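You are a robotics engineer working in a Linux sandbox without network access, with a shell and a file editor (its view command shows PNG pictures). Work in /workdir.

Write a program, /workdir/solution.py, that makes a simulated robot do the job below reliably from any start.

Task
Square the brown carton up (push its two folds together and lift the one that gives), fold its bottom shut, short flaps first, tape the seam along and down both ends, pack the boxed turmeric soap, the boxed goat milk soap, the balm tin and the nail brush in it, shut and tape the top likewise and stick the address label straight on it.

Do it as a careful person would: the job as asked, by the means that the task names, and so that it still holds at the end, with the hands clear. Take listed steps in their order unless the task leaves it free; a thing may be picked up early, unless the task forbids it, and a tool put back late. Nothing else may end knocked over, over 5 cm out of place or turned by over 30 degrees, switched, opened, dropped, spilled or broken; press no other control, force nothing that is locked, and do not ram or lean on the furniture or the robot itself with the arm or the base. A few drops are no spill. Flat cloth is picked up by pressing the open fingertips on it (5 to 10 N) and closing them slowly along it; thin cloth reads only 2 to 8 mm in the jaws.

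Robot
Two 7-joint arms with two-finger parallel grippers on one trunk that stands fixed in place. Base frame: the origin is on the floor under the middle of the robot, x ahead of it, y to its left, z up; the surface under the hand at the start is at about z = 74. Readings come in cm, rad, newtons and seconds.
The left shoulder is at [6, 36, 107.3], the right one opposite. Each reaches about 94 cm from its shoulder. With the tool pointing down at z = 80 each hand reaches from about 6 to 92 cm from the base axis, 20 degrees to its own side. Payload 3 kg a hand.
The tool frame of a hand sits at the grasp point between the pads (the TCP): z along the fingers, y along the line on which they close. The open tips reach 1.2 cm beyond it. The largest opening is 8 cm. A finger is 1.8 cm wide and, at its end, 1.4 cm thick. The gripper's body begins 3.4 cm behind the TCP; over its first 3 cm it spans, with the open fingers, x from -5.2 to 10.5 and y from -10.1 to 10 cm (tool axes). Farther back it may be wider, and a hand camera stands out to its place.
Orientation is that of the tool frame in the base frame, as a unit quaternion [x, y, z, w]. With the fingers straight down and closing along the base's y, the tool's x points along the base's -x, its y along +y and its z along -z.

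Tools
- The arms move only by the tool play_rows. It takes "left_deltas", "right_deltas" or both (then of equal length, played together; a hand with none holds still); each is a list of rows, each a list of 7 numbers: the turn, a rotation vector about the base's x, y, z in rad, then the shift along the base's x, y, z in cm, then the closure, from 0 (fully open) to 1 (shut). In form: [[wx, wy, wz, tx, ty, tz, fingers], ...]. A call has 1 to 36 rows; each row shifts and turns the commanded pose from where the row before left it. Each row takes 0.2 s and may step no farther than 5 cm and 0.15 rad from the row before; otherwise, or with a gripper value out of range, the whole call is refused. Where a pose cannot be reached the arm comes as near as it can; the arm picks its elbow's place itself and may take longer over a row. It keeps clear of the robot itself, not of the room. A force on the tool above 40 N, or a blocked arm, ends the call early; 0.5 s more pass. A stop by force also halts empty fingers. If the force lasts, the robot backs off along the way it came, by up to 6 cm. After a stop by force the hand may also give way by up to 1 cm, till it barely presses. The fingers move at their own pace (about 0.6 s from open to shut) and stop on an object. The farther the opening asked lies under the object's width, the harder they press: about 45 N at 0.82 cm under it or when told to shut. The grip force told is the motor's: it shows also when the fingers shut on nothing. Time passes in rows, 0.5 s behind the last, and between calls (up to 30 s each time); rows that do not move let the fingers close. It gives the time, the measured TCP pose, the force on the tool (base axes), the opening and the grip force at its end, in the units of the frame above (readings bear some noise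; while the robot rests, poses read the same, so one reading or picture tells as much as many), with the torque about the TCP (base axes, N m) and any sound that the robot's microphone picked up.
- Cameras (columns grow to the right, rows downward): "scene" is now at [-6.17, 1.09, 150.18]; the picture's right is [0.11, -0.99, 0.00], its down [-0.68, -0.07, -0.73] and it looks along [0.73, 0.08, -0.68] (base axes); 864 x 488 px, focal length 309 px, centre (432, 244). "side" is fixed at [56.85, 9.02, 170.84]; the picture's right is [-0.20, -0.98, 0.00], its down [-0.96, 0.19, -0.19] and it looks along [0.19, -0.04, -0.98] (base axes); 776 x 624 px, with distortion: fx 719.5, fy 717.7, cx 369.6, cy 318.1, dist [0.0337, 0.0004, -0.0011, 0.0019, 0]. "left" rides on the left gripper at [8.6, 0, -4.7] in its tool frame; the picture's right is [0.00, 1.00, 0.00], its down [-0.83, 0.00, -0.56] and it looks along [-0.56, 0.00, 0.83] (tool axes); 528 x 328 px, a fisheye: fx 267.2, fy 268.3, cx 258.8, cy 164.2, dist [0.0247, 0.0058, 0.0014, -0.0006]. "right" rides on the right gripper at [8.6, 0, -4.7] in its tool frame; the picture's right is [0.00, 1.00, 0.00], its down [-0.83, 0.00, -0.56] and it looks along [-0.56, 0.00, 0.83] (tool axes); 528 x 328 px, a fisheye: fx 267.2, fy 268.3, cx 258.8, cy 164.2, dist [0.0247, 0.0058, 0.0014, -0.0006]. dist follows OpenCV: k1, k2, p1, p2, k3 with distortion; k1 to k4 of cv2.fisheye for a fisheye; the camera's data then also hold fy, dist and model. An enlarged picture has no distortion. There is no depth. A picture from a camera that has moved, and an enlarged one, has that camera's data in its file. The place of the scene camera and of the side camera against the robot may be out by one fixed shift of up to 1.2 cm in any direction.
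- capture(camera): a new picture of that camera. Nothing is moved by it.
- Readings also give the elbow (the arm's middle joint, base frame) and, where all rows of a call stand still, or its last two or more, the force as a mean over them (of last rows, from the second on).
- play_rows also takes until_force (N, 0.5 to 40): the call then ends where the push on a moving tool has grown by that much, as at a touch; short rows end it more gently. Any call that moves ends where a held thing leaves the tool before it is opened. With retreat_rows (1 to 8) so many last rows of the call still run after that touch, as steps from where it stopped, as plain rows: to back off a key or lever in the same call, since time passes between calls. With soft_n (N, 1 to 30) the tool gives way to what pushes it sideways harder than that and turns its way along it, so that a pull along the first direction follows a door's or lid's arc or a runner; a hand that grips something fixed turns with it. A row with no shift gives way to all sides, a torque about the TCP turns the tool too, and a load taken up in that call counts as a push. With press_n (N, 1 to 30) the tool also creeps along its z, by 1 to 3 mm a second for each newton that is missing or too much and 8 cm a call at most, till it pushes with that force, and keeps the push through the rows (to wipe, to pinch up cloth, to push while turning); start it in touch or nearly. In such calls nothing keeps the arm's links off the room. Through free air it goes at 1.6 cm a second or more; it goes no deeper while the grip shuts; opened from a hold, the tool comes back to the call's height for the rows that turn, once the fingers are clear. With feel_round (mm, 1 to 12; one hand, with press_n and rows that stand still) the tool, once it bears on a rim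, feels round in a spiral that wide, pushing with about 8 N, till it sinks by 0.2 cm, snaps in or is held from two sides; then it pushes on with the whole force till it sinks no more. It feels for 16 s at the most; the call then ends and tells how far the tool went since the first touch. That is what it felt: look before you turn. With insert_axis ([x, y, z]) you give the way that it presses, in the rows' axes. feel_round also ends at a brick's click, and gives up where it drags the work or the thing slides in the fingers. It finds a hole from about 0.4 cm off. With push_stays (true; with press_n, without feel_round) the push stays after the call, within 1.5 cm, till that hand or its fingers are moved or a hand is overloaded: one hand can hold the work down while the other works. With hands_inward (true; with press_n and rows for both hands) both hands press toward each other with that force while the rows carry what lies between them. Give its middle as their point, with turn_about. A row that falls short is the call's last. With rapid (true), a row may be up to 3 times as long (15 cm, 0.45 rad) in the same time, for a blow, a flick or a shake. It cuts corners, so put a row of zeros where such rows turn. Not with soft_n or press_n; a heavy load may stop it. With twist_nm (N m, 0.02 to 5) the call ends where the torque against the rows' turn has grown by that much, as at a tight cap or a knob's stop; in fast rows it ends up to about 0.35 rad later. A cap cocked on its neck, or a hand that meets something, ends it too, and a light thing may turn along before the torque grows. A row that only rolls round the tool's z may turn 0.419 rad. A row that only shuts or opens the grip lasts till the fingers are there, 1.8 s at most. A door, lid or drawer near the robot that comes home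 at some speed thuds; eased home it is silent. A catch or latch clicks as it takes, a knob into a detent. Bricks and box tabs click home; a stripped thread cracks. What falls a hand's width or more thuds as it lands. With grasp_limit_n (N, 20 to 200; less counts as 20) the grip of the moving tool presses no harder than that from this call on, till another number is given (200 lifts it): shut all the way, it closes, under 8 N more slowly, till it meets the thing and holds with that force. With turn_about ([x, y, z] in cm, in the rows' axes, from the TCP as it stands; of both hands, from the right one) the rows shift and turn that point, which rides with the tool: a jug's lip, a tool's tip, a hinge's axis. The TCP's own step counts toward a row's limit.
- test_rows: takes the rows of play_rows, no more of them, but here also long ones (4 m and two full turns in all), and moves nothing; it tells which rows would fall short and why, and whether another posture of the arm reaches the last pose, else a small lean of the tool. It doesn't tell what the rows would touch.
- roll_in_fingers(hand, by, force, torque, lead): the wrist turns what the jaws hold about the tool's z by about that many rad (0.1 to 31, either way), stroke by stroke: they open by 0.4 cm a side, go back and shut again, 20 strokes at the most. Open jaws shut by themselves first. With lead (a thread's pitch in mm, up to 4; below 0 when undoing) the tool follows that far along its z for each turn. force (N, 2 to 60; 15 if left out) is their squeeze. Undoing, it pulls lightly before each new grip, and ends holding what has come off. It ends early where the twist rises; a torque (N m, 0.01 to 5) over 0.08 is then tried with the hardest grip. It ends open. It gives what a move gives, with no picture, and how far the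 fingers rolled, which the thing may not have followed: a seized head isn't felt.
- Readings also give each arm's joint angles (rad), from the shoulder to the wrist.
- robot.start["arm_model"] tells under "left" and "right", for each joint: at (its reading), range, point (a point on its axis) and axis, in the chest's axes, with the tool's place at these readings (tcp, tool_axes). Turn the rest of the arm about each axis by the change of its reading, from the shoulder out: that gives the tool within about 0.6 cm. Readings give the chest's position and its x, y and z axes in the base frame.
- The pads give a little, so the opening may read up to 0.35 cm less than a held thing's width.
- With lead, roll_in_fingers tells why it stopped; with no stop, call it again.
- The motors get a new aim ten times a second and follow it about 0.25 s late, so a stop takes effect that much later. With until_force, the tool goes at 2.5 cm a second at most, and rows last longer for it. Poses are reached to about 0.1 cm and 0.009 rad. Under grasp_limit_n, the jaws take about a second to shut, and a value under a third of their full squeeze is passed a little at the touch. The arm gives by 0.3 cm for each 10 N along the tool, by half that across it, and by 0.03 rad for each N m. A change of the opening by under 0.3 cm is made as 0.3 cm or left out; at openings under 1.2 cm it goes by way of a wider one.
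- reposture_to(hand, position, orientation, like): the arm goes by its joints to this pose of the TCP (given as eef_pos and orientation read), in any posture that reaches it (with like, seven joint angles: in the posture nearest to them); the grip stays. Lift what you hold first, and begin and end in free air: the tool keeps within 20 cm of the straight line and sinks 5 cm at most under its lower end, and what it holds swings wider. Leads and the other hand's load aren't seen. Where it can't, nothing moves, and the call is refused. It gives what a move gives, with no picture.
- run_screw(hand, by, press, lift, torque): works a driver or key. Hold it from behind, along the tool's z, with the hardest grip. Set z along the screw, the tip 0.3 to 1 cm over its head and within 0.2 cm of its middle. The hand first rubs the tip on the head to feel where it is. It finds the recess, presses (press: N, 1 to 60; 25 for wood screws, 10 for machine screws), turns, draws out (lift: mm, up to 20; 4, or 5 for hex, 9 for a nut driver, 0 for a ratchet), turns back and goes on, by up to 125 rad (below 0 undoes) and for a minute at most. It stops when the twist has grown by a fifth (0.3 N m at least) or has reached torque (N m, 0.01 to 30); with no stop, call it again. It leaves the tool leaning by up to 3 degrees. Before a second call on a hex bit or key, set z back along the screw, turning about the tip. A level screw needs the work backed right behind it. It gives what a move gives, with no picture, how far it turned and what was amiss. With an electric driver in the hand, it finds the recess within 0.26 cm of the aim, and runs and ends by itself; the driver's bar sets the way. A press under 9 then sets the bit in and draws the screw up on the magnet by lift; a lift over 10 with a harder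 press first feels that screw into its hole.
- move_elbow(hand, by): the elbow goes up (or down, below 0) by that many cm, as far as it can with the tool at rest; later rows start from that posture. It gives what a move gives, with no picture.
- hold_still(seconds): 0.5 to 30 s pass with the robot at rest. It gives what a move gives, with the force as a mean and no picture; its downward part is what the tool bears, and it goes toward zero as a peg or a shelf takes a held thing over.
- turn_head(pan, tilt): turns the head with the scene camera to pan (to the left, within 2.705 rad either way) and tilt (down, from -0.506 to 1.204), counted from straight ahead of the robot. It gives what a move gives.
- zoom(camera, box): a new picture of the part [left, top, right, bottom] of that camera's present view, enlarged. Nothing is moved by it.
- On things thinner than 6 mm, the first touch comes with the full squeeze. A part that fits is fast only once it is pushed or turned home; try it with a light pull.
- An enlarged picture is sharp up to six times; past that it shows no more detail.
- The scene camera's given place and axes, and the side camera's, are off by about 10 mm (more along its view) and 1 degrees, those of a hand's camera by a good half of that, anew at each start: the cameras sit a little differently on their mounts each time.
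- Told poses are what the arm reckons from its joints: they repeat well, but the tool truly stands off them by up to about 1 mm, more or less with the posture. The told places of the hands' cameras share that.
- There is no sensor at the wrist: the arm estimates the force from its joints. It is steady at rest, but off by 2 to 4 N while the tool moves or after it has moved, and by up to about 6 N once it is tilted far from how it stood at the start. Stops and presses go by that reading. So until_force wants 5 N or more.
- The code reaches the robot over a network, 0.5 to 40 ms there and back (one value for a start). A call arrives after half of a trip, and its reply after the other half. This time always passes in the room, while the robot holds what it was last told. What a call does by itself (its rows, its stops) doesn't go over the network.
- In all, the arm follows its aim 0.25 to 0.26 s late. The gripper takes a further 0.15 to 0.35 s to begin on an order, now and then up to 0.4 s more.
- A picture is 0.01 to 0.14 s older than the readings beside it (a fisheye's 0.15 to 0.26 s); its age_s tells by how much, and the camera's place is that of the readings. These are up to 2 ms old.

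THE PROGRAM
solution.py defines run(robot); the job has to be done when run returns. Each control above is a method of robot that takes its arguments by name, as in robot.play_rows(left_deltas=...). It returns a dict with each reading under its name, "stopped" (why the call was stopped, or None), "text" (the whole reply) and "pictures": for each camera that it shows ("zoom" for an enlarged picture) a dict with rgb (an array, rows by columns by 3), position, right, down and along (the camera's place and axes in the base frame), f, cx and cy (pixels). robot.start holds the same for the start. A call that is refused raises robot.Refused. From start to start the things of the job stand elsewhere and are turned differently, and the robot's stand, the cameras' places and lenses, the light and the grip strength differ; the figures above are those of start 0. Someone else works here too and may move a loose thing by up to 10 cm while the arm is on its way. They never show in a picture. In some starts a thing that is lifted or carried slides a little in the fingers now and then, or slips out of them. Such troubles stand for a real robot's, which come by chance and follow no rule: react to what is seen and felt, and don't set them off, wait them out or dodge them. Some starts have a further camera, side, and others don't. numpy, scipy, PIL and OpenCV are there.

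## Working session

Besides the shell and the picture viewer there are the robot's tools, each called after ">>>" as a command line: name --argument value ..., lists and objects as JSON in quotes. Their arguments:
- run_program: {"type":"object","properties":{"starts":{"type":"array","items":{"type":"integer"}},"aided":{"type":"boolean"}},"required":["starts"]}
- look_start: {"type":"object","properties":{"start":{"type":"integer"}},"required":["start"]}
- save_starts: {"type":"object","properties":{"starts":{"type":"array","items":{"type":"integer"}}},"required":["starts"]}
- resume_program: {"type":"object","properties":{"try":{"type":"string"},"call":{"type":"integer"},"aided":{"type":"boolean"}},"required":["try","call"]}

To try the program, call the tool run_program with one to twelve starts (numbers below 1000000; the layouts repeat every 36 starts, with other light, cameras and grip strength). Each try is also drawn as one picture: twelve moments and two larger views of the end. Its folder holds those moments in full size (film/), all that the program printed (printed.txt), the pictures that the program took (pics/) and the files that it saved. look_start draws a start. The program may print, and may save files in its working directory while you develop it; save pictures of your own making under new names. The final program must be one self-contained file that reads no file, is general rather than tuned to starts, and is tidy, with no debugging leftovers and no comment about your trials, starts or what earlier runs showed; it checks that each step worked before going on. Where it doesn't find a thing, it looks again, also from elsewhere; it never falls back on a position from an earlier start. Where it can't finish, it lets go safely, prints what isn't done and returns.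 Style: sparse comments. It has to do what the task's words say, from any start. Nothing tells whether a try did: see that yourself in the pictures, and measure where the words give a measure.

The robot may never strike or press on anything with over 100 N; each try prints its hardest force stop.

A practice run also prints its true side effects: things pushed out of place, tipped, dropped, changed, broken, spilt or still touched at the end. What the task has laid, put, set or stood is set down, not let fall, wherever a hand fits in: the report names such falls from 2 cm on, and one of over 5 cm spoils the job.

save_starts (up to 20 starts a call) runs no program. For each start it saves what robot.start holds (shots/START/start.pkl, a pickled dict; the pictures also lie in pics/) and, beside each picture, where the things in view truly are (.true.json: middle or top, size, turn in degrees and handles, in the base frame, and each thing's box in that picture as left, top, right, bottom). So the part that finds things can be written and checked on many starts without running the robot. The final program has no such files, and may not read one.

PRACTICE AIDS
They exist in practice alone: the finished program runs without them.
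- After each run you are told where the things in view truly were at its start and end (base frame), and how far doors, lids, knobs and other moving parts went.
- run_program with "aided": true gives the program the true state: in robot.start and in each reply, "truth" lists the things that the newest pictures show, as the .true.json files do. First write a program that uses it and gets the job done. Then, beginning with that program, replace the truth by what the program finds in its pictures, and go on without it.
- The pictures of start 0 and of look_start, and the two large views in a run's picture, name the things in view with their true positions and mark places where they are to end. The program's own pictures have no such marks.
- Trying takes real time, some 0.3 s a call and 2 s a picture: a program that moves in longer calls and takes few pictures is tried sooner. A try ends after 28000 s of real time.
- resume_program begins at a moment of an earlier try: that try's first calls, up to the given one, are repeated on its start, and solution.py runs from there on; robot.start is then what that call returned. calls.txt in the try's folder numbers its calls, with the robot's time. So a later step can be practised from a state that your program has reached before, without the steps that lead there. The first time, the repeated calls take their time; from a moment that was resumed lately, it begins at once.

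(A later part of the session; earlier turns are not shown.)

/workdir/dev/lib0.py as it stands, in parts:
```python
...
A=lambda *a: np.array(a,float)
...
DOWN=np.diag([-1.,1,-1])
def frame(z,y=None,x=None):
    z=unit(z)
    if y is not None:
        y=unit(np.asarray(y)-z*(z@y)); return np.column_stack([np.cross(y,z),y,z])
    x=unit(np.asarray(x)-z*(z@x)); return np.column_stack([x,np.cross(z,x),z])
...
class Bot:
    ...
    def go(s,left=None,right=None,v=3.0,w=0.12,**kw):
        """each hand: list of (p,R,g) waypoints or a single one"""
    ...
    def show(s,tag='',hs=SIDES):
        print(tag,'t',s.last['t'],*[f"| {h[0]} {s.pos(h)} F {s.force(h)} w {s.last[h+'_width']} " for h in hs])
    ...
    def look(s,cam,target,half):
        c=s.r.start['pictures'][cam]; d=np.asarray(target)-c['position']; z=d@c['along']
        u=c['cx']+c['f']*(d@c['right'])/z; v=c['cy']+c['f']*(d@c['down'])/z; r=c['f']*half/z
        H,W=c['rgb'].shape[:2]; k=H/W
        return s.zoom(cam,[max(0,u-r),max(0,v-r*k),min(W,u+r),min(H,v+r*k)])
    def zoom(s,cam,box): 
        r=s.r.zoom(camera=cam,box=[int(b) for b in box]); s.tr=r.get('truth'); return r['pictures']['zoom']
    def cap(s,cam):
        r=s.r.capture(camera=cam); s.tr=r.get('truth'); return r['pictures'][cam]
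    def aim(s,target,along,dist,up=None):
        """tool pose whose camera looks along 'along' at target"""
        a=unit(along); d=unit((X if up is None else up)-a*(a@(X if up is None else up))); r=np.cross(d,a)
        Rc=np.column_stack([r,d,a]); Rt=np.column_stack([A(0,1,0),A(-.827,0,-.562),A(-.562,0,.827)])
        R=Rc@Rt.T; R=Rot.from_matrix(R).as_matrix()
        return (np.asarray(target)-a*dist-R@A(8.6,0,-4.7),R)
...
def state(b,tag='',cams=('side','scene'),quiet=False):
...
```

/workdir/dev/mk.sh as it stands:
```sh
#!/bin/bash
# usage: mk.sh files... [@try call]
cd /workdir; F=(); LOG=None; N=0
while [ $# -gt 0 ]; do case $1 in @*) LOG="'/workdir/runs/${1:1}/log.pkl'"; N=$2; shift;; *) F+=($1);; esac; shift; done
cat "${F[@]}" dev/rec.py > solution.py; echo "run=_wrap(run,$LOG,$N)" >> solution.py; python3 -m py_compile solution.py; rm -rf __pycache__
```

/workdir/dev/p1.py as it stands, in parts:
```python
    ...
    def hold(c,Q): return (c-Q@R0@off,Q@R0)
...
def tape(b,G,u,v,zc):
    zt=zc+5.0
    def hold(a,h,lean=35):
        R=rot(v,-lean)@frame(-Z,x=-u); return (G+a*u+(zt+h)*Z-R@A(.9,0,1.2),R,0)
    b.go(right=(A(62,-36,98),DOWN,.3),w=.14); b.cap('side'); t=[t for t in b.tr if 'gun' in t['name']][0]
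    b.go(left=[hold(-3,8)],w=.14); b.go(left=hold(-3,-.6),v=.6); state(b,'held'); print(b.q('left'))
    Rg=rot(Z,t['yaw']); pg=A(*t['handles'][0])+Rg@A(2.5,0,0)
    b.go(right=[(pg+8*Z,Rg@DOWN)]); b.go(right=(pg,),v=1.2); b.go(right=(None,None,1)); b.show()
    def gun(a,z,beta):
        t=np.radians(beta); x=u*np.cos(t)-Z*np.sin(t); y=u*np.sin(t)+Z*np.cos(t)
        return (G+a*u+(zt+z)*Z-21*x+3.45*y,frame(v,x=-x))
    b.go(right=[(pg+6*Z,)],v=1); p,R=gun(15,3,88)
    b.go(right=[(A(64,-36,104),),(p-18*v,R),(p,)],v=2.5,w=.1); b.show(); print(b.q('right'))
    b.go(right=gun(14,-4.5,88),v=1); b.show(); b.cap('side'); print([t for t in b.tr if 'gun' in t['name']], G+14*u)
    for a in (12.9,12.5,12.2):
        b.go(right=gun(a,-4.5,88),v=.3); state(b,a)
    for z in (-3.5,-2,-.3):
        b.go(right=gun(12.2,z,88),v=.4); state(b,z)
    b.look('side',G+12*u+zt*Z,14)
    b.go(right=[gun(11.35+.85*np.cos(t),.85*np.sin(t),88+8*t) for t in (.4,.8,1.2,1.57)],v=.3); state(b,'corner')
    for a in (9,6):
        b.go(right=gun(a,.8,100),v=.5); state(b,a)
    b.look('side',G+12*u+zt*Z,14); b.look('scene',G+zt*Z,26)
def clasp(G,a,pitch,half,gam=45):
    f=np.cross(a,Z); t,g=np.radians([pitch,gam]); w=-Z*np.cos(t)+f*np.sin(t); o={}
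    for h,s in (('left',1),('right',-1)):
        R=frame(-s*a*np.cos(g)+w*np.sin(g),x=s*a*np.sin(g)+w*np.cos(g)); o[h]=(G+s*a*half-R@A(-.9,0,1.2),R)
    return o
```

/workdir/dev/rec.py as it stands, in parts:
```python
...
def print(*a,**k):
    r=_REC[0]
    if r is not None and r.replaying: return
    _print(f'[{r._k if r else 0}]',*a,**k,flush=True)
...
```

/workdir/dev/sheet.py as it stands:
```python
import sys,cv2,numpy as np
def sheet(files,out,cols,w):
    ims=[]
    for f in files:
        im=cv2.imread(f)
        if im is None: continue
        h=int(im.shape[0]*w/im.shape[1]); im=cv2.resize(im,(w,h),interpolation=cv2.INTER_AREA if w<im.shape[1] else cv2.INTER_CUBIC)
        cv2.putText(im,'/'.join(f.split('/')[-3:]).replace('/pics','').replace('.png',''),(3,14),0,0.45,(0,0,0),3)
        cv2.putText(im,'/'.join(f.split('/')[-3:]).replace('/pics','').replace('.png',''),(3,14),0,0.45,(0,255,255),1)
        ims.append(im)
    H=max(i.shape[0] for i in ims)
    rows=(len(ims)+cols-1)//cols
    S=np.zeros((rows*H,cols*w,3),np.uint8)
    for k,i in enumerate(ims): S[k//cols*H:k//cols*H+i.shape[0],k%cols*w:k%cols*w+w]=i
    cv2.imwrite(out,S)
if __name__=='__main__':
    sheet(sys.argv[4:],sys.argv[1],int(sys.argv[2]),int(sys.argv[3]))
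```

```bash
cd /workdir; ls runs/037_start26 runs/037_start26/film runs/037_start26/pics | head -80; tail -30 runs/037_start26/printed.txt; cat dev/summ.txt | head -40
```

```text
runs/037_start26:
calls.txt
film
film.png
log.pkl
pics
printed.txt
solution.py

runs/037_start26/film:
00_74s.png
01_82s.png
02_95s.png
03_105s.png
04_111s.png
05_118s.png
06_131s.png
07_140s.png
08_150s.png
09_158s.png
10_178s.png
11_186s.png

runs/037_start26/pics:
062_side.json
062_side.png
066_side.json
066_side.png
077_side.json
077_side.png
081_side.json
081_side.png
084_side.json
084_side.png
088_side.json
088_side.png
094_side.json
094_side.png
098_side.json
098_side.png
100_side.json
100_side.png
104_side.json
104_side.png
114_side.json
114_side.png
116_side.json
116_side.png
118_side.json
118_side.png
120_side.json
120_side.png
122_side.json
122_side.png
125_side.json
125_side.png
127_side.json
127_side.png
128_zoom.json
128_zoom.png
130_side.json
130_side.png
132_side.json
132_side.png
134_side.json
134_side.png
135_zoom.json
135_zoom.png
136_zoom.json
136_zoom.png
[40]  t 75.5 | l [ 48.13  35.83 105.1 ] F [-1.7  1.7  0.6] w 4.84  | r [51.08 -1.33 89.53] F [-4.9  2.1  2.1] w 0.33 
[40] [ 1.    0.45 -0.07  2.38 -2.17  1.37  1.33]
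[42] air th 86.2 kB-2 kT0 fB1 lB0 rB0 rT0 | in [66.1, -4.3, 94.1] 162.0 | c [68.3, 2.8, 89.6] 162.0 88 Fl [-1.6  1.1 -1.6] Fr [-0.2  0.6 -0.3]
[42] [ 0.5   0.28 -0.11  1.85  0.04  1.02  0.69] [20.9, -28.8, 135.39]
[43]  t 84.0 | l [ 48.13  35.85 105.07] F [-2.   2.  -1.2] w 4.84  | r [ 63.13 -11.32  97.5 ] F [-0.9  0.6 -0.8] w 0.33 
[46] free th 86.1 kB-0 kT0 fB1 lB0 rB0 rT0 | in [66.2, -4.2, 90.6] 162.0 | c [68.6, 3.1, 86.4] 162.0 90 Fl [-2.6  1.6 -1.2] Fr [-1.5  1.2  0.2]
[54] dragged th 87.5 kB-0 kT2 fB0 fT0 lB35 lT0 rB35 | in [65.8, -4.3, 90.6] 162.0 | c [68.2, 3.0, 86.4] 162.0 90 Fl [-1.4  1.8 -0.3] Fr [-0.4  0.9  1.2]
[57] (2.6, 0) th 87.6 kB-0 fB0 lB87 lT0 rB85 rT0 | in [65.8, -4.2, 90.6] 162.0 | c [68.2, 3.1, 86.4] 162.0 90 Fl [ 1.3 -0.8  6.1] Fr [-5.3  3.7  6.8]
[59] (1.6, -3.8) th 87.6 kB-0 fB0 lB162 lT0 rB150 rT0 | in [65.8, -4.2, 90.6] 162.0 | c [68.2, 3.1, 86.4] 162.0 90 Fl [2.3 0.1 2.7] Fr [-4.9  2.3  2.6]
[62] up th 89.4 kB-0 fB0 lB96 lT0 rB88 rT0 | in [65.7, -4.2, 90.6] 162.0 | c [68.0, 3.1, 86.4] 162.0 90 Fl [ 0.1 -1.2 -2.4] Fr [-1.2  1.2 -1.2]
[67] shut th 89.3 kB90 kT0 fB86 fT1 lB96 rB90 | in [65.7, -4.2, 90.6] 162.0 | c [68.1, 3.1, 86.4] 162.0 90 Fl [-1.8  1.4  9.5] Fr [-2.4  3.1  8.6]
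[70] rel th 89.1 kB51 kT1 fB49 fT1 lB96 rB88 | in [65.7, -4.2, 90.6] 162.0 | c [68.0, 3.1, 86.4] 162.0 90 Fl [-2.2  1.3  0.6] Fr [-1.   3.4 -0.1]
[75] held th 89.1 kB84 kT0 fB84 lB96 rB89 rT0 | in [65.7, -4.2, 90.6] 162.0 | c [68.0, 3.1, 86.4] 162.0 90 Fl [-3.  -2.   9.3] Fr [-0.3  0.9  1. ]
[75] [ 1.11  0.53 -0.5   2.05  0.12  0.04  0.31]
[78]  t 158.5 | l [63.13 -3.46 93.18] F [-2.9 -2.5  8.9] w 7.96  | r [ 67.77 -42.95  77.39] F [0.4 0.2 1.5] w 2.2 
[81]  t 169.5 | l [63.13 -3.46 93.16] F [-2.9 -2.8  8.6] w 7.96  | r [ 82.55  -9.8  115.6 ] F [-4.3  3.4 -3.2] w 2.2 
[81] [-0.09  0.64  0.33  1.38  1.63  1.05  1.04]
[82]  t 171.7 | l [63.13 -3.46 93.16] F [-3.1 -2.2  8.6] w 7.96  | r [ 81.53  -9.44 108.05] F [-3.7  3.2 -1.1] w 2.2 
[83] [{'name': 'red tape gun', 'centre': [83.4, -10.0, 101.1], 'size': [30.7, 12.5, 5.8], 'yaw': 1.0, 'tilt': 91, 'foot_top_z': [85.5, 116.7], 'handles': [[81.4, -9.5, 110.4]]}] [79.01 -8.53  0.  ]
[85] 12.9 th 89.1 kB85 fB85 lB96 rB89 rT0 | in [65.7, -4.2, 90.6] 162.0 | c [68.0, 3.1, 86.4] 162.0 90 Fl [-2.6 -2.3  8.3] Fr [-1.9  2.  -0.6]
[87] 12.5 th 89.1 kB85 fB85 lB96 rB89 rT0 | in [65.7, -4.2, 90.6] 162.0 | c [68.0, 3.1, 86.4] 162.0 90 Fl [-2.9 -2.3  8.5] Fr [-2.3  1.6 -1.4]
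[89] 12.2 th 89.1 kB85 fB85 lB96 rB89 rT0 | in [65.7, -4.2, 90.6] 162.0 | c [68.0, 3.1, 86.4] 162.0 90 Fl [-2.8 -2.3  8.3] Fr [-1.5  1.9 -2.2]
[91] -3.5 th 89.1 kB85 fB85 lB96 rB89 rT0 | in [65.7, -4.2, 90.6] 162.0 | c [68.0, 3.1, 86.4] 162.0 90 Fl [-2.5 -2.2  8.3] Fr [-1.1  2.9 -1.5]
[93] -2 th 89.1 kB85 fB85 lB96 rB89 rT0 | in [65.7, -4.2, 90.6] 162.0 | c [68.0, 3.1, 86.4] 162.0 90 Fl [-2.8 -2.2  8.5] Fr [-2.1  3.  -1.8]
[95] -0.3 th 89.1 kB85 fB85 lB96 rB89 rT0 | in [65.7, -4.2, 90.6] 162.0 | c [68.0, 3.1, 86.4] 162.0 90 Fl [-2.9 -2.   8.5] Fr [-3.1  3.9 -0.6]
[98] corner th 89.1 kB85 fB85 lB96 rB89 rT0 | in [65.7, -4.2, 90.6] 162.0 | c [68.0, 3.1, 86.4] 162.0 90 Fl [-3.5 -1.9  8.9] Fr [-3.2  3.4 -0.8]
[100] 9 th 89.2 kB85 fB86 lB96 rB89 rT0 | in [65.6, -4.2, 90.6] 162.0 | c [68.0, 3.1, 86.4] 162.0 90 Fl [-2.7 -2.2  7.9] Fr [5.2 1.8 9.5]
[102] 6 th 89.2 kB85 fB86 lB96 rB89 rT0 | in [65.6, -4.2, 90.6] 162.0 | c [68.0, 3.1, 86.4] 162.0 90 Fl [-2.1 -2.4  7.9] Fr [ 6.4  1.9 10.6]
== 0 ['scene', 'right', 'left', 'side'] [51.55, 28.86, 103.04] [56.15, -13.34, 100.09] [-0.01, -0.01, 107.29] [6.0, 36.0, 0.0]
    address label {'centre': [84.7, 22.2, 81.5], 'size': [7.6, 11.4, 0.0], 'yaw': -94.0, 'foot_top_z': [81.4, 81.6]}
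    balm tin {'centre': [73.1, 21.8, 75.8], 'size': [5.4, 5.4, 2.6], 'yaw': -94.0, 'foot_top_z': [74.5, 77.1]}
    boxed goat milk soap {'centre': [64.0, 35.0, 75.8], 'size': [8.0, 5.6, 2.6], 'yaw': -87.0, 'foot_top_z': [74.5, 77.1]}
    boxed turmeric soap {'centre': [63.1, 23.0, 75.8], 'size': [8.0, 5.6, 2.6], 'yaw': -92.0, 'foot_top_z': [74.5, 77.1]}
    brown carton back wall {'centre': [71.5, -15.1, 75.1], 'axis': [-0.98, 0.21, 0.0], 'pivot': [69.2, -25.9, 74.9], 'now': 178.0}
    brown carton inside {'top': [70.5, 0.4, 81.8], 'size': [20.8, 13.8], 'yaw': -102.0}
    brown carton left wall {'centre': [75.3, 3.0, 74.8], 'axis': [-0.98, 0.21, 0.0], 'pivot': [73.8, -4.4, 74.9], 'now': 2.0}
    goods mat {'centre': [68.8, 28.6, 74.2], 'size': [24.0, 19.0, 0.5], 'yaw': -94.0, 'foot_top_z': [74.0, 74.5]}
    nail brush {'centre': [74.4, 33.7, 75.9], 'size': [9.2, 3.6, 2.9], 'yaw': -100.0, 'foot_top_z': [74.5, 77.4]}
    red tape gun {'centre': [73.5, -39.4, 77.4], 'size': [30.7, 12.5, 5.8], 'yaw': 19.0, 'foot_top_z': [74.5, 80.3], 'handles': [[65.2, -44.0, 77.4]]}
== 1 ['scene', 'right', 'left', 'side'] [51.28, 43.8, 107.3] [54.97, -3.73, 105.73] [-0.0, 0.0, 107.3] [6.0, 36.0, 0.0]
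    address label {'centre': [85.9, 24.2, 81.5], 'size': [7.6, 11.4, 0.0], 'yaw': -81.0, 'foot_top_z': [81.4, 81.6]}
    balm tin {'centre': [71.9, 23.2, 75.8], 'size': [5.4, 5.4, 2.6], 'yaw': -88.0, 'foot_top_z': [74.5, 77.1]}
    boxed goat milk soap {'centre': [61.4, 35.3, 75.8], 'size': [8.0, 5.6, 2.6], 'yaw': -80.0, 'foot_top_z': [74.5, 77.1]}
    boxed turmeric soap {'centre': [61.9, 23.3, 75.8], 'size': [8.0, 5.6, 2.6], 'yaw': -85.0, 'foot_top_z': [74.5, 77.1]}
    brown carton {'centre': [69.1, 3.4, 74.2], 'size': [22.0, 9.6, 0.4], 'yaw': -98.0, 'foot_top_z': [74.0, 74.3]}
    brown carton back wall {'centre': [67.0, -11.4, 75.1], 'axis': [-0.99, 0.14, 0.0], 'pivot': [65.5, -22.3, 74.9], 'now': 178.0}
    brown carton inside {'top': [65.0, 4.0, 81.8], 'size': [20.8, 13.8], 'yaw': -98.0}
    brown carton left wall {'centre': [69.6, 6.9, 74.8], 'axis': [-0.99, 0.14, 0.0], 'pivot': [68.6, -0.5, 74.9], 'now': 2.0}
    goods mat {'centre': [66.8, 29.5, 74.2], 'size': [24.0, 19.0, 0.5], 'yaw': -88.0, 'foot_top_z': [74.0, 74.5]}
    nail brush {'centre': [71.8, 35.2, 75.9], 'size': [9.2, 3.6, 2.9], 'yaw': -94.0, 'foot_top_z': [74.5, 77.4]}
== 2 ['scene', 'right', 'left', 'side'] [48.1, 32.07, 98.33] [40.7, -5.31, 106.71] [0.01, -0.01, 107.3] [6.0, 36.0, 0.0]
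    address label {'centre': [84.3, 21.9, 81.5], 'size': [7.6, 11.4, 0.0], 'yaw': -100.0, 'foot_top_z': [81.4, 81.6]}
    balm tin {'centre': [71.5, 22.2, 75.8], 'size': [5.4, 5.4, 2.6], 'yaw': -90.0, 'foot_top_z': [74.5, 77.1]}
    boxed goat milk soap {'centre': [61.5, 34.7, 75.8], 'size': [8.0, 5.6, 2.6], 'yaw': -83.0, 'foot_top_z': [74.5, 77.1]}
    boxed turmeric soap {'centre': [61.5, 22.7, 75.8], 'size': [8.0, 5.6, 2.6], 'yaw': -87.0, 'foot_top_z': [74.5, 77.1]}
    brown carton {'centre': [71.1, 1.9, 74.2], 'size': [22.0, 9.6, 0.4], 'yaw': -78.0, 'foot_top_z': [74.0, 74.4]}
    brown carton inside {'top': [67.0, 1.1, 81.9], 'size': [20.8, 13.8], 'yaw': -78.0}
    brown carton left wall {'centre': [70.4, 5.3, 74.8], 'axis': [-0.98, -0.2, 0.0], 'pivot': [71.9, -2.0, 74.9], 'now': 2.0}
    goods mat {'centre': [66.7, 28.7, 74.2], 'size': [24.0, 19.0, 0.5], 'yaw': -90.0, 'foot_top_z': [74.0, 74.5]}
    nail brush {'centre': [71.9, 34.2, 75.9], 'size': [9.2, 3.6, 2.9], 'yaw': -96.0, 'foot_top_z': [74.5, 77.4]}
== 3 ['scene', 'right', 'left', 'side'] [44.55, 33.29, 98.34] [53.1, -14.96, 101.16] [0.0, 0.02, 107.3] [6.0, 36.0, 0.0]
    address label {'centre': [84.8, 22.2, 81.5], 'size': [7.6, 11.4, 0.0], 'yaw': -96.0, 'foot_top_z': [81.4, 81.6]}
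    balm tin {'centre': [71.8, 22.5, 75.8], 'size': [5.4, 5.4, 2.6], 'yaw': -87.0, 'foot_top_z': [74.5, 77.1]}
    boxed goat milk soap {'centre': [61.1, 34.4, 75.8], 'size': [8.0, 5.6, 2.6], 'yaw': -79.0, 'foot_top_z': [74.5, 77.1]}
    boxed turmeric soap {'centre': [61.8, 22.5, 75.8], 'size': [8.0, 5.6, 2.6], 'yaw': -84.0, 'foot_top_z': [74.5, 77.1]}
    brown carton {'centre': [69.9, 1.9, 74.2], 'size': [22.0, 9.6, 0.4], 'yaw': -79.0, 'foot_top_z': [74.0, 74.3]}
    brown carton back wall {'centre': [72.7, -12.9, 75.1], 'axis': [-0.98, -0.19, 0.0], 'pivot': [74.8, -23.7, 74.9], 'now': 178.0}
    brown carton inside {'top': [65.8, 1.1, 81.8], 'size': [20.8, 13.8], 'yaw': -79.0}
```

View /workdir/start0/pics/000_side.png

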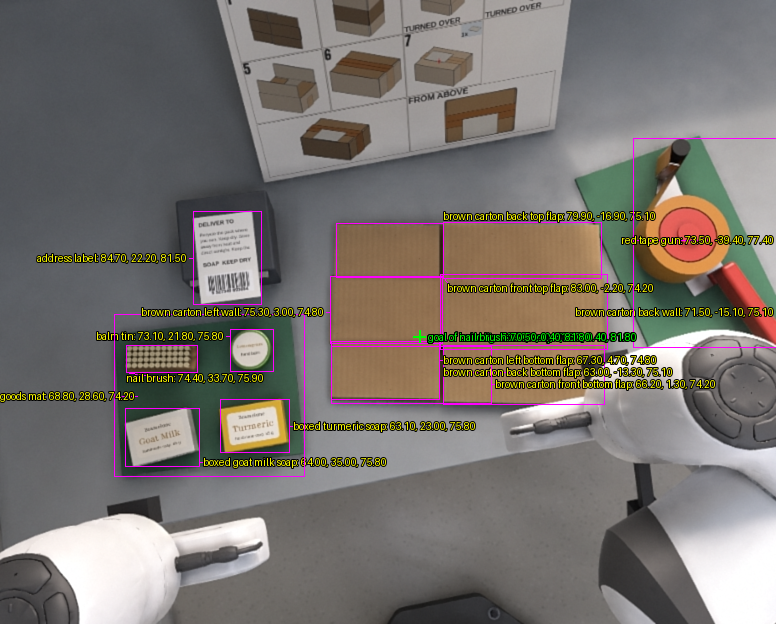

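```bash
cd /workdir; ls runs/003_start0/pics runs/004_start0/pics | grep png | head -40; python3 dev/sheet.py dev/s.png 2 700 runs/037_start26/film/10_178s.png runs/037_start26/film/11_186s.png
```

```text
000_left.png
000_right.png
000_scene.png
000_side.png
002_zoom.png
003_zoom.png
004_zoom.png
005_zoom.png
006_zoom.png
007_zoom.png
008_scene.png
009_side.png
000_left.png
000_right.png
000_scene.png
000_side.png
003_zoom.png
006_zoom.png
008_zoom.png
011_zoom.png
013_zoom.png
017_zoom.png
019_zoom.png
022_zoom.png
```

View /workdir/dev/s.png

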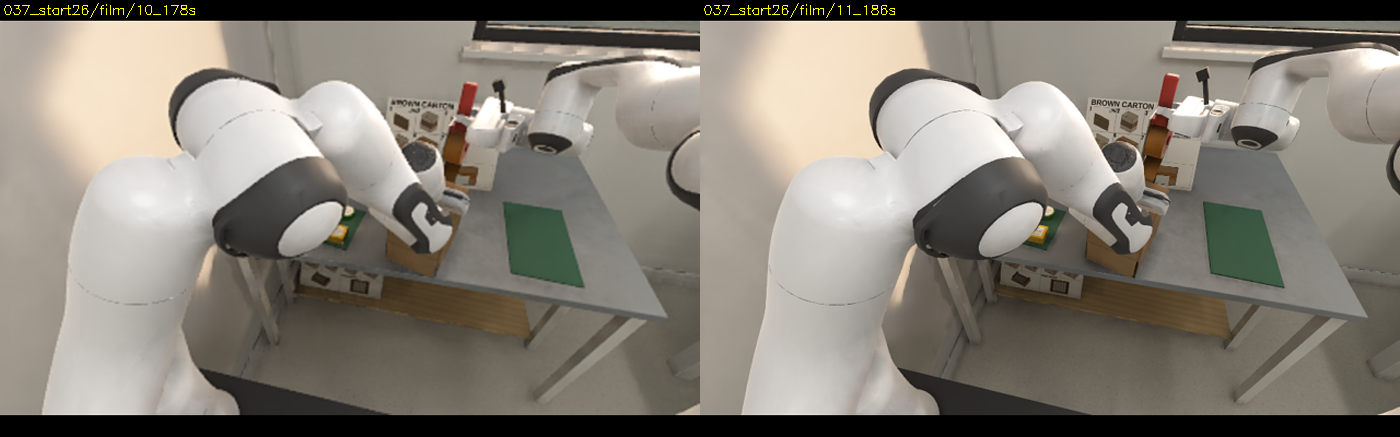

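```bash
cd /workdir; python3 dev/sheet.py dev/s.png 3 500 runs/003_start0/pics/00[2-7]_zoom.png
```

```text
(no output)
```

View /workdir/dev/s.png

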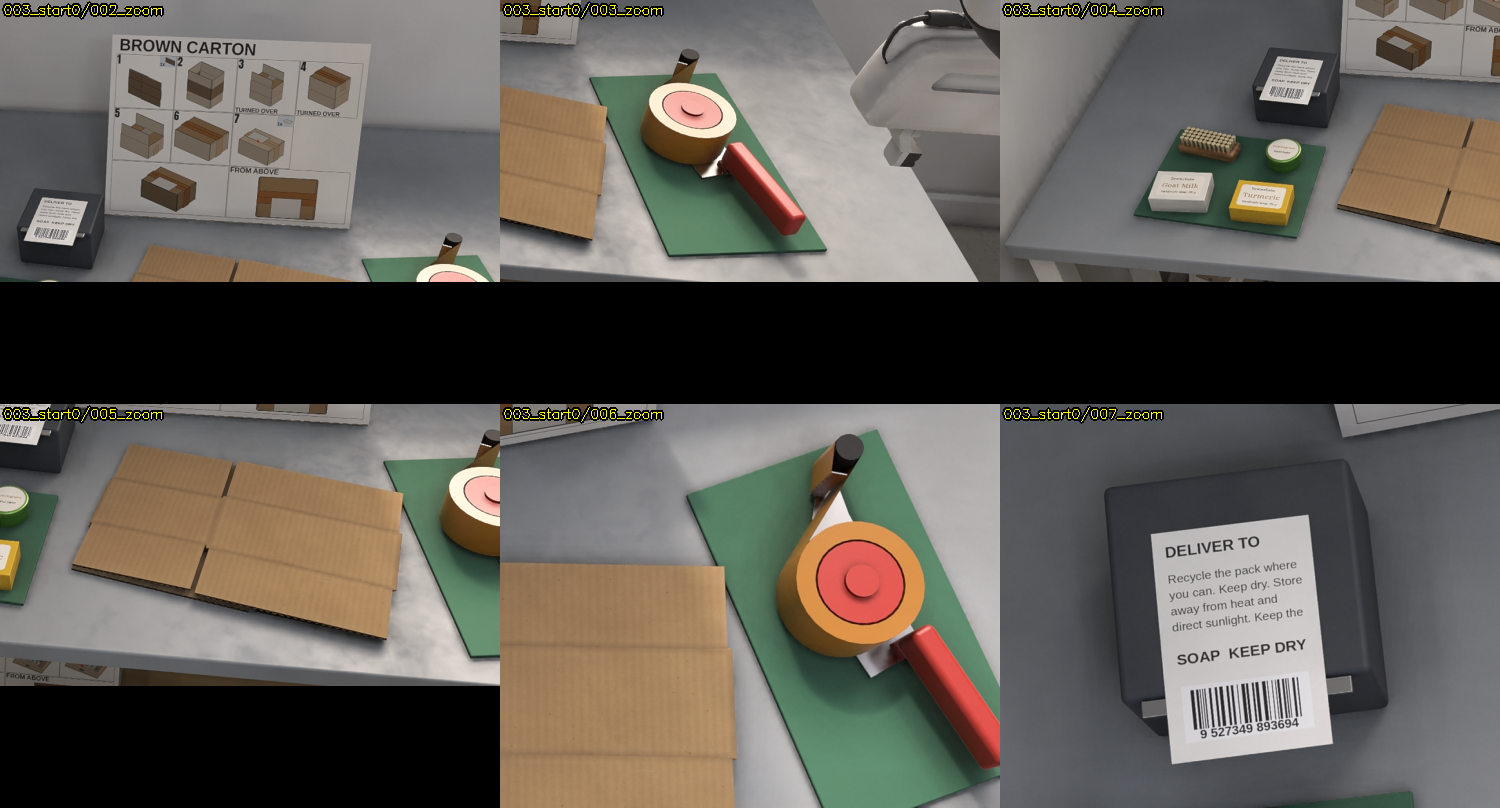

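```bash
cd /workdir; python3 - <<'E'
s=open('dev/p1.py').read()
s=s.replace("""b.look('scene',G+zt*Z,26)
""","""b.look('scene',G+zt*Z,26)
    b.cap('left'); print([t for t in b.tr if 'gun' in t['name'] or 'tape' in t['name']]); print(b.last['right_ft_torque'],b.last['right_width'])
    def side(a,w,h,gam=40):
        g=np.radians(gam); R=frame(-v*np.cos(g)-Z*np.sin(g),x=v*np.sin(g)-Z*np.cos(g))
        return (G+a*u+w*v+(zt+h)*Z-R@A(.9,0,1.2),R,.6)
    b.go(left=hold(-3,3),v=.7); state(b,'lifted'); b.cap('left')
    b.go(left=(hold(-3,9)[0]+8*v,),v=2)
    p,R=b.aim(G+8*u+zt*Z,-v*.8-Z*.45+u*.2,22,up=-Z)
    b.go(left=(p,R),w=.12); b.cap('left'); b.zoom('left',[160,60,360,260]); print([t for t in b.tr if 'gun' in t['name'] or 'tape' in t['name']])
""")
open('dev/p1.py','w').write(s)
E
dev/mk.sh dev/lib0.py dev/p1.py @037_start26 104
```

```text
(no output)
```

>>> resume_program --try "037_start26" --call 104 --aided true

```text
start 26: the program ran to its end; ended at 195 s after 8 calls; force stops 0; side effects: order gun is still touched; picture: runs/038_start26/film.png
truly, at the start (base frame, cm): brown carton middle [68.6, -0.9, 74.2], turned -103.0 degrees; boxed turmeric soap middle [62.9, 23.7, 75.8], turned -96.0 degrees; brown carton inside top [64.5, 0.1, 81.8], turned -103.0 degrees; boxed goat milk soap middle [64.6, 35.6, 75.8], turned -91.0 degrees; balm tin middle [72.7, 21.8, 75.8], turned -98.0 degrees; nail brush middle [74.8, 33.6, 75.9], turned -104.0 degrees; address label middle [88.2, 23.1, 81.5], turned -93.0 degrees; brown carton back bottom flap middle [56.7, -13.5, 75.1], turned to 0.0 degrees (shut 90.0, open 0.0); brown carton front bottom flap middle [60.2, 1.1, 74.2], turned to 0.0 degrees (shut 90.0, open 0.0); brown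 carton right bottom flap middle [56.3, -17.0, 74.4], turned to -0.0 degrees (shut 90.0, open 0.0); brown carton left bottom flap middle [61.4, 4.4, 74.8], turned to 0.0 degrees (shut 90.0, open 0.0); brown carton back wall middle [65.1, -15.5, 75.1], turned to 178.0 degrees (shut 90.0, open 0.0); brown carton left wall middle [69.4, 2.5, 74.8], turned to 2.0 degrees (shut 90.0, open 0.0); brown carton back top flap middle [73.5, -17.5, 75.1], turned to 0.0 degrees (shut 90.0, open 0.0); goods mat middle [68.9, 28.9, 74.2], turned -98.0 degrees; brown carton front top flap middle [77.0, -2.9, 74.2], turned to 0.0 degrees (shut 90.0, open 0.0)
truly, at the end (base frame, cm): brown carton middle [65.6, 8.5, 86.4], turned 139.0 degrees; boxed turmeric soap middle [62.9, 23.7, 75.8], turned -96.0 degrees; brown carton inside top [60.6, 2.7, 90.6], turned 139.0 degrees; boxed goat milk soap middle [64.6, 35.6, 75.8], turned -91.0 degrees; balm tin middle [72.7, 21.8, 75.8], turned -98.0 degrees; nail brush middle [74.8, 33.6, 75.9], turned -104.0 degrees; address label middle [88.2, 23.1, 81.5], turned -93.0 degrees; red tape gun middle [78.5, -8.5, 104.7], turned 158.0 degrees; brown carton front bottom flap middle [63.9, 6.5, 93.9], turned to 44.2 degrees (shut 90.0, open 0.0); brown carton left bottom flap middle [66.0, -1.8, 90.6], turned to 93.7 degrees (shut 90.0, open 0.0); brown carton left wall middle [68.8, -4.4, 86.4], turned to 87.4 degrees (shut 90.0, open 0.0); brown carton front top flap middle [65.5, 8.5, 77.8], turned to 1.3 degrees (shut 90.0, open 0.0); brown carton back bottom flap middle [57.0, -0.4, 93.6], turned to 50.8 degrees (shut 90.0, open 0.0); brown carton right bottom flap middle [54.6, 7.6, 90.8], turned to 89.9 degrees (shut 90.0, open 0.0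); brown carton left top flap middle [68.8, -4.4, 78.2], turned to -0.0 degrees (shut 90.0, open 0.0); brown carton back wall middle [55.1, -2.7, 86.4], turned to 92.6 degrees (shut 90.0, open 0.0)
truly, parts that move: brown carton back bottom flap turns from 90 (shut) to 0 (open) degrees: 0 at the start, -2 to 90.3 on the way, 50.8 at the end; brown carton front bottom flap turns from 90 (shut) to 0 (open) degrees: 0 at the start, -0.9 to 88.1 on the way, 44.2 at the end; brown carton right bottom flap turns from 90 (shut) to 0 (open) degrees: -0 at the start, -0 to 153.3 on the way, 89.9 at the end; brown carton left bottom flap turns from 90 (shut) to 0 (open) degrees: 0 at the start, 0 to 159.6 on the way, 93.7 at the end; brown carton back wall turns from 90 (shut) to 0 (open) degrees: 178 at the start, 90.9 to 178 on the way, 92.6 at the end; brown carton left wall turns from 90 (shut) to 0 (open) degrees: 2 at the start, 2 to 89.1 on the way, 87.4 at the end; brown carton back top flap turns from 90 (shut) to 0 (open) degrees: 0 at the start, 0 to 1.5 on the way, 0.5 at the end; brown carton front top flap turns from 90 (shut) to 0 (open) degrees: 0 at the start, 0 to 1.5 on the way, 1.3 at the end
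[105] [{'name': 'red tape gun', 'centre': [80.8, -9.2, 105.6], 'size': [30.7, 12.5, 5.8], 'yaw': -5.0, 'tilt': 92, 'foot_top_z': [89.5, 121.8], 'handles': [[77.9, -8.6, 114.6]]}]
[105] [-0.77, -1.41, -0.37] 2.6
[107] lifted th 87.4 kB51 fB53 fT1 lB94 rB90 | in [63.5, -3.6, 90.7] 166.0 | c [65.4, 3.8, 86.5] 166.0 90 Fl [-3.9  0.9 -3.8] Fr [-0.9  3.4 -1. ]
[112] [{'name': 'red tape gun', 'centre': [78.5, -8.5, 104.7], 'size': [30.7, 12.5, 5.8], 'yaw': 158.0, 'tilt': 91, 'foot_top_z': [88.5, 120.9], 'handles': [[78.4, -8.6, 114.2]]}]
```

```bash
cd /workdir; ls runs/038_start26/pics | grep png; python3 dev/sheet.py dev/s.png 2 700 $(ls runs/038_start26/pics/*_left.png | tail -3) $(ls runs/038_start26/pics/*zoom.png | tail -1)
```

```text
136_zoom.png
137_left.png
140_side.png
141_left.png
144_left.png
145_zoom.png
```

View /workdir/dev/s.png

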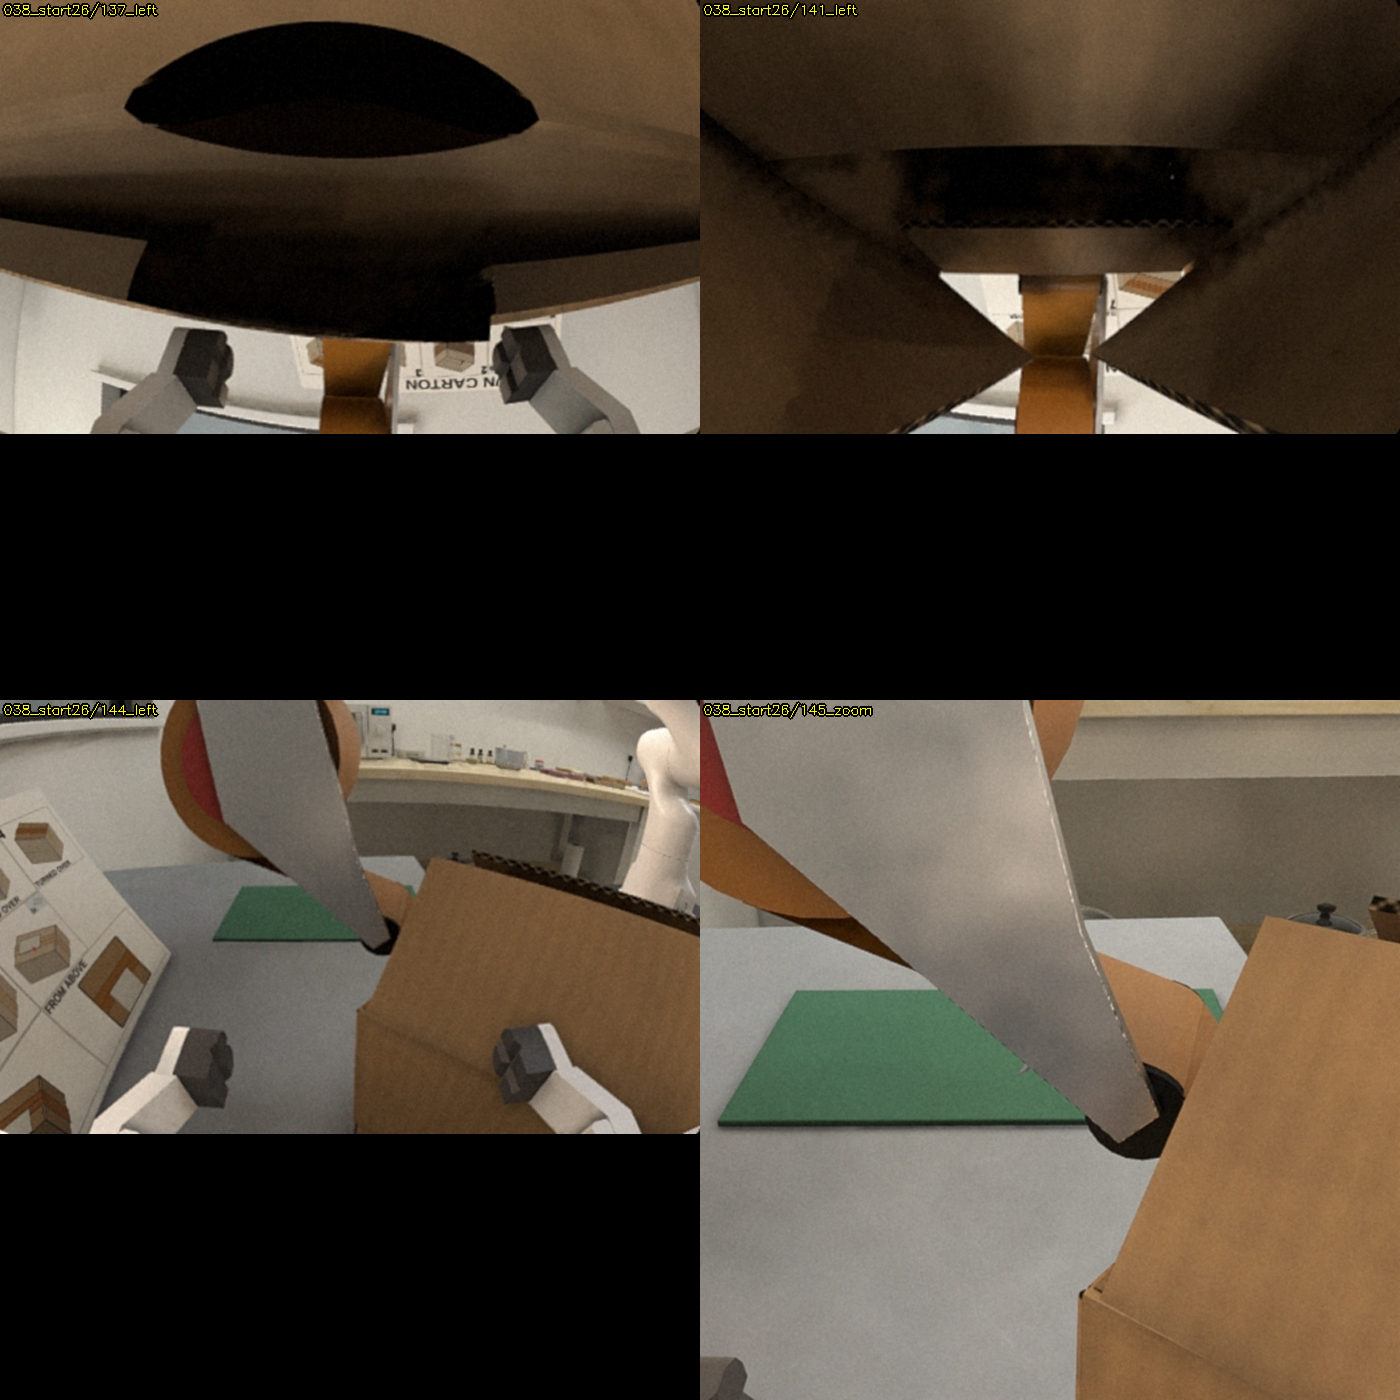

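```bash
cd /workdir; python3 - <<'E'
s=open('dev/p1.py').read()
i=s.index("    b.cap('left'); print([t for t in b.tr if 'gun'"); j=s.index("def clasp")
s=s[:i]+s[j:]
open('dev/p1.py','w').write(s)
s=s.replace("""    b.go(right=[(pg+8*Z,Rg@DOWN)]); b.go""","""    H=A(*t['handles'][0])+Rg@A(21.5,-2,2.9); print(H,t)
    b.go(right=b.aim(H,A(.35,0,-1),17,up=-X),w=.12); b.zoom('right',[195,100,325,230]); b.show()
    b.go(right=b.aim(H-2.9*Z,A(.55,-.55,-.7),19,up=-Z),w=.12); b.zoom('right',[195,100,325,230]); b.show()
    b.go(right=b.aim(H-2.9*Z,A(.55,.55,-.7),19,up=-Z),w=.12); b.zoom('right',[195,100,325,230]); b.show()
    return
    b.go(right=[(pg+8*Z,Rg@DOWN)]); b.go""")
open('dev/e.py','w').write(s)
E
dev/mk.sh dev/lib0.py dev/e.py @037_start26 75
```

```text
(no output)
```

>>> resume_program --try "037_start26" --call 75 --aided true

```text
start 26: the program ran to its end; ended at 161 s after 6 calls; force stops 0; side effects: order carton back bottom is still touched; order carton front bottom is still touched; picture: runs/039_start26/film.png
truly, at the start (base frame, cm): brown carton middle [68.6, -0.9, 74.2], turned -103.0 degrees; boxed turmeric soap middle [62.9, 23.7, 75.8], turned -96.0 degrees; brown carton inside top [64.5, 0.1, 81.8], turned -103.0 degrees; boxed goat milk soap middle [64.6, 35.6, 75.8], turned -91.0 degrees; balm tin middle [72.7, 21.8, 75.8], turned -98.0 degrees; nail brush middle [74.8, 33.6, 75.9], turned -104.0 degrees; address label middle [88.2, 23.1, 81.5], turned -93.0 degrees; brown carton back bottom flap middle [56.7, -13.5, 75.1], turned to 0.0 degrees (shut 90.0, open 0.0); brown carton front bottom flap middle [60.2, 1.1, 74.2], turned to 0.0 degrees (shut 90.0, open 0.0); brown carton right bottom flap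 middle [56.3, -17.0, 74.4], turned to -0.0 degrees (shut 90.0, open 0.0); brown carton left bottom flap middle [61.4, 4.4, 74.8], turned to 0.0 degrees (shut 90.0, open 0.0); brown carton back wall middle [65.1, -15.5, 75.1], turned to 178.0 degrees (shut 90.0, open 0.0); brown carton left wall middle [69.4, 2.5, 74.8], turned to 2.0 degrees (shut 90.0, open 0.0); brown carton back top flap middle [73.5, -17.5, 75.1], turned to 0.0 degrees (shut 90.0, open 0.0); goods mat middle [68.9, 28.9, 74.2], turned -98.0 degrees; brown carton front top flap middle [77.0, -2.9, 74.2], turned to 0.0 degrees (shut 90.0, open 0.0)
truly, at the end (base frame, cm): brown carton middle [68.8, 3.0, 86.4], turned 162.0 degrees; boxed turmeric soap middle [62.9, 23.7, 75.8], turned -96.0 degrees; brown carton inside top [66.4, -4.3, 90.6], turned 162.0 degrees; boxed goat milk soap middle [64.6, 35.6, 75.8], turned -91.0 degrees; balm tin middle [72.7, 21.8, 75.8], turned -98.0 degrees; nail brush middle [74.8, 33.6, 75.9], turned -104.0 degrees; address label middle [88.2, 23.1, 81.5], turned -93.0 degrees; brown carton back bottom flap middle [64.6, -7.8, 91.5], turned to 84.9 degrees (shut 90.0, open 0.0); brown carton right bottom flap middle [59.0, -2.1, 90.8], turned to 90.0 degrees (shut 90.0, open 0.0); brown carton front bottom flap middle [67.6, -0.6, 91.5], turned to 86.1 degrees (shut 90.0, open 0.0); red tape gun middle [74.5, -40.4, 77.4], turned 7.0 degrees; brown carton back wall middle [63.4, -11.4, 86.4], turned to 92.6 degrees (shut 90.0, open 0.0); brown carton right wall middle [55.4, -0.8, 86.4], turned to 87.4 degrees (shut 90.0, open 0.0); brown carton left bottom flap middle [73.2, -6.3, 90.6], turned to 93.9 degrees (shut 90.0, open 0.0); tape mat middle [75.1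, -39.8, 74.2], turned -93.0 degrees; brown carton left wall middle [76.7, -7.7, 86.4], turned to 87.4 degrees (shut 90.0, open 0.0)
truly, parts that move: brown carton back bottom flap turns from 90 (shut) to 0 (open) degrees: 0 at the start, -2 to 90.3 on the way, 84.9 at the end; brown carton front bottom flap turns from 90 (shut) to 0 (open) degrees: 0 at the start, -0.9 to 88.1 on the way, 86.1 at the end; brown carton right bottom flap turns from 90 (shut) to 0 (open) degrees: -0 at the start, -0 to 153.3 on the way, 90 at the end; brown carton left bottom flap turns from 90 (shut) to 0 (open) degrees: 0 at the start, 0 to 159.6 on the way, 93.9 at the end; brown carton back wall turns from 90 (shut) to 0 (open) degrees: 178 at the start, 90.9 to 178 on the way, 92.6 at the end; brown carton left wall turns from 90 (shut) to 0 (open) degrees: 2 at the start, 2 to 89.1 on the way, 87.4 at the end; brown carton back top flap turns from 90 (shut) to 0 (open) degrees: 0 at the start, 0 to 1.5 on the way, 0.5 at the end; brown carton front top flap turns from 90 (shut) to 0 (open) degrees: 0 at the start, 0 to 1.5 on the way, 1.2 at the end
[75] held th 89.1 kB84 kT0 fB84 lB96 rB89 rT0 | in [65.7, -4.2, 90.6] 162.0 | c [68.0, 3.1, 86.4] 162.0 90 Fl [-3.  -2.   9.3] Fr [-0.3  0.9  1. ]
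[75] [ 1.11  0.53 -0.5   2.05  0.12  0.04  0.31]
[75] [ 86.98 -42.56  80.3 ] {'name': 'red tape gun', 'centre': [74.5, -40.4, 77.4], 'size': [30.7, 12.5, 5.8], 'yaw': 7.0, 'tilt': 0, 'foot_top_z': [74.5, 80.3], 'handles': [[65.4, -43.2, 77.4]]}
[77]  t 158.4 | l [63.12 -3.46 93.14] F [-3.7  1.  10.5] w 7.96  | r [ 80.03 -42.53  86.68] F [-1.1  2.2  2.3] w 5.63 
[78]    >> right hand out of reach, approached as far as the arm can: row 3 (row 3: the arm would meet the other arm; short by 0.4 cm and 0.035 rad)
[79]  t 159.9 | l [63.1  -3.43 93.13] F [-0.5 -2.5  8.4] w 7.96  | r [ 79.88 -40.05  84.82] F [-3.6  3.5  1.4] w 5.63 
[80]    >> right hand out of reach, approached as far as the arm can: row 1 (row 1: the arm would meet the other arm; short by 0.9 cm and 0.087 rad)
[81]  t 160.7 | l [63.1  -3.43 93.13] F [-1.6 -1.7  8.7] w 7.96  | r [ 79.87 -40.17  84.72] F [-2.2  4.1  1.9] w 5.63
```

```bash
cd /workdir; python3 dev/sheet.py dev/s.png 3 500 $(ls runs/039_start26/pics/*zoom.png | tail -3)
```

```text
(no output)
```

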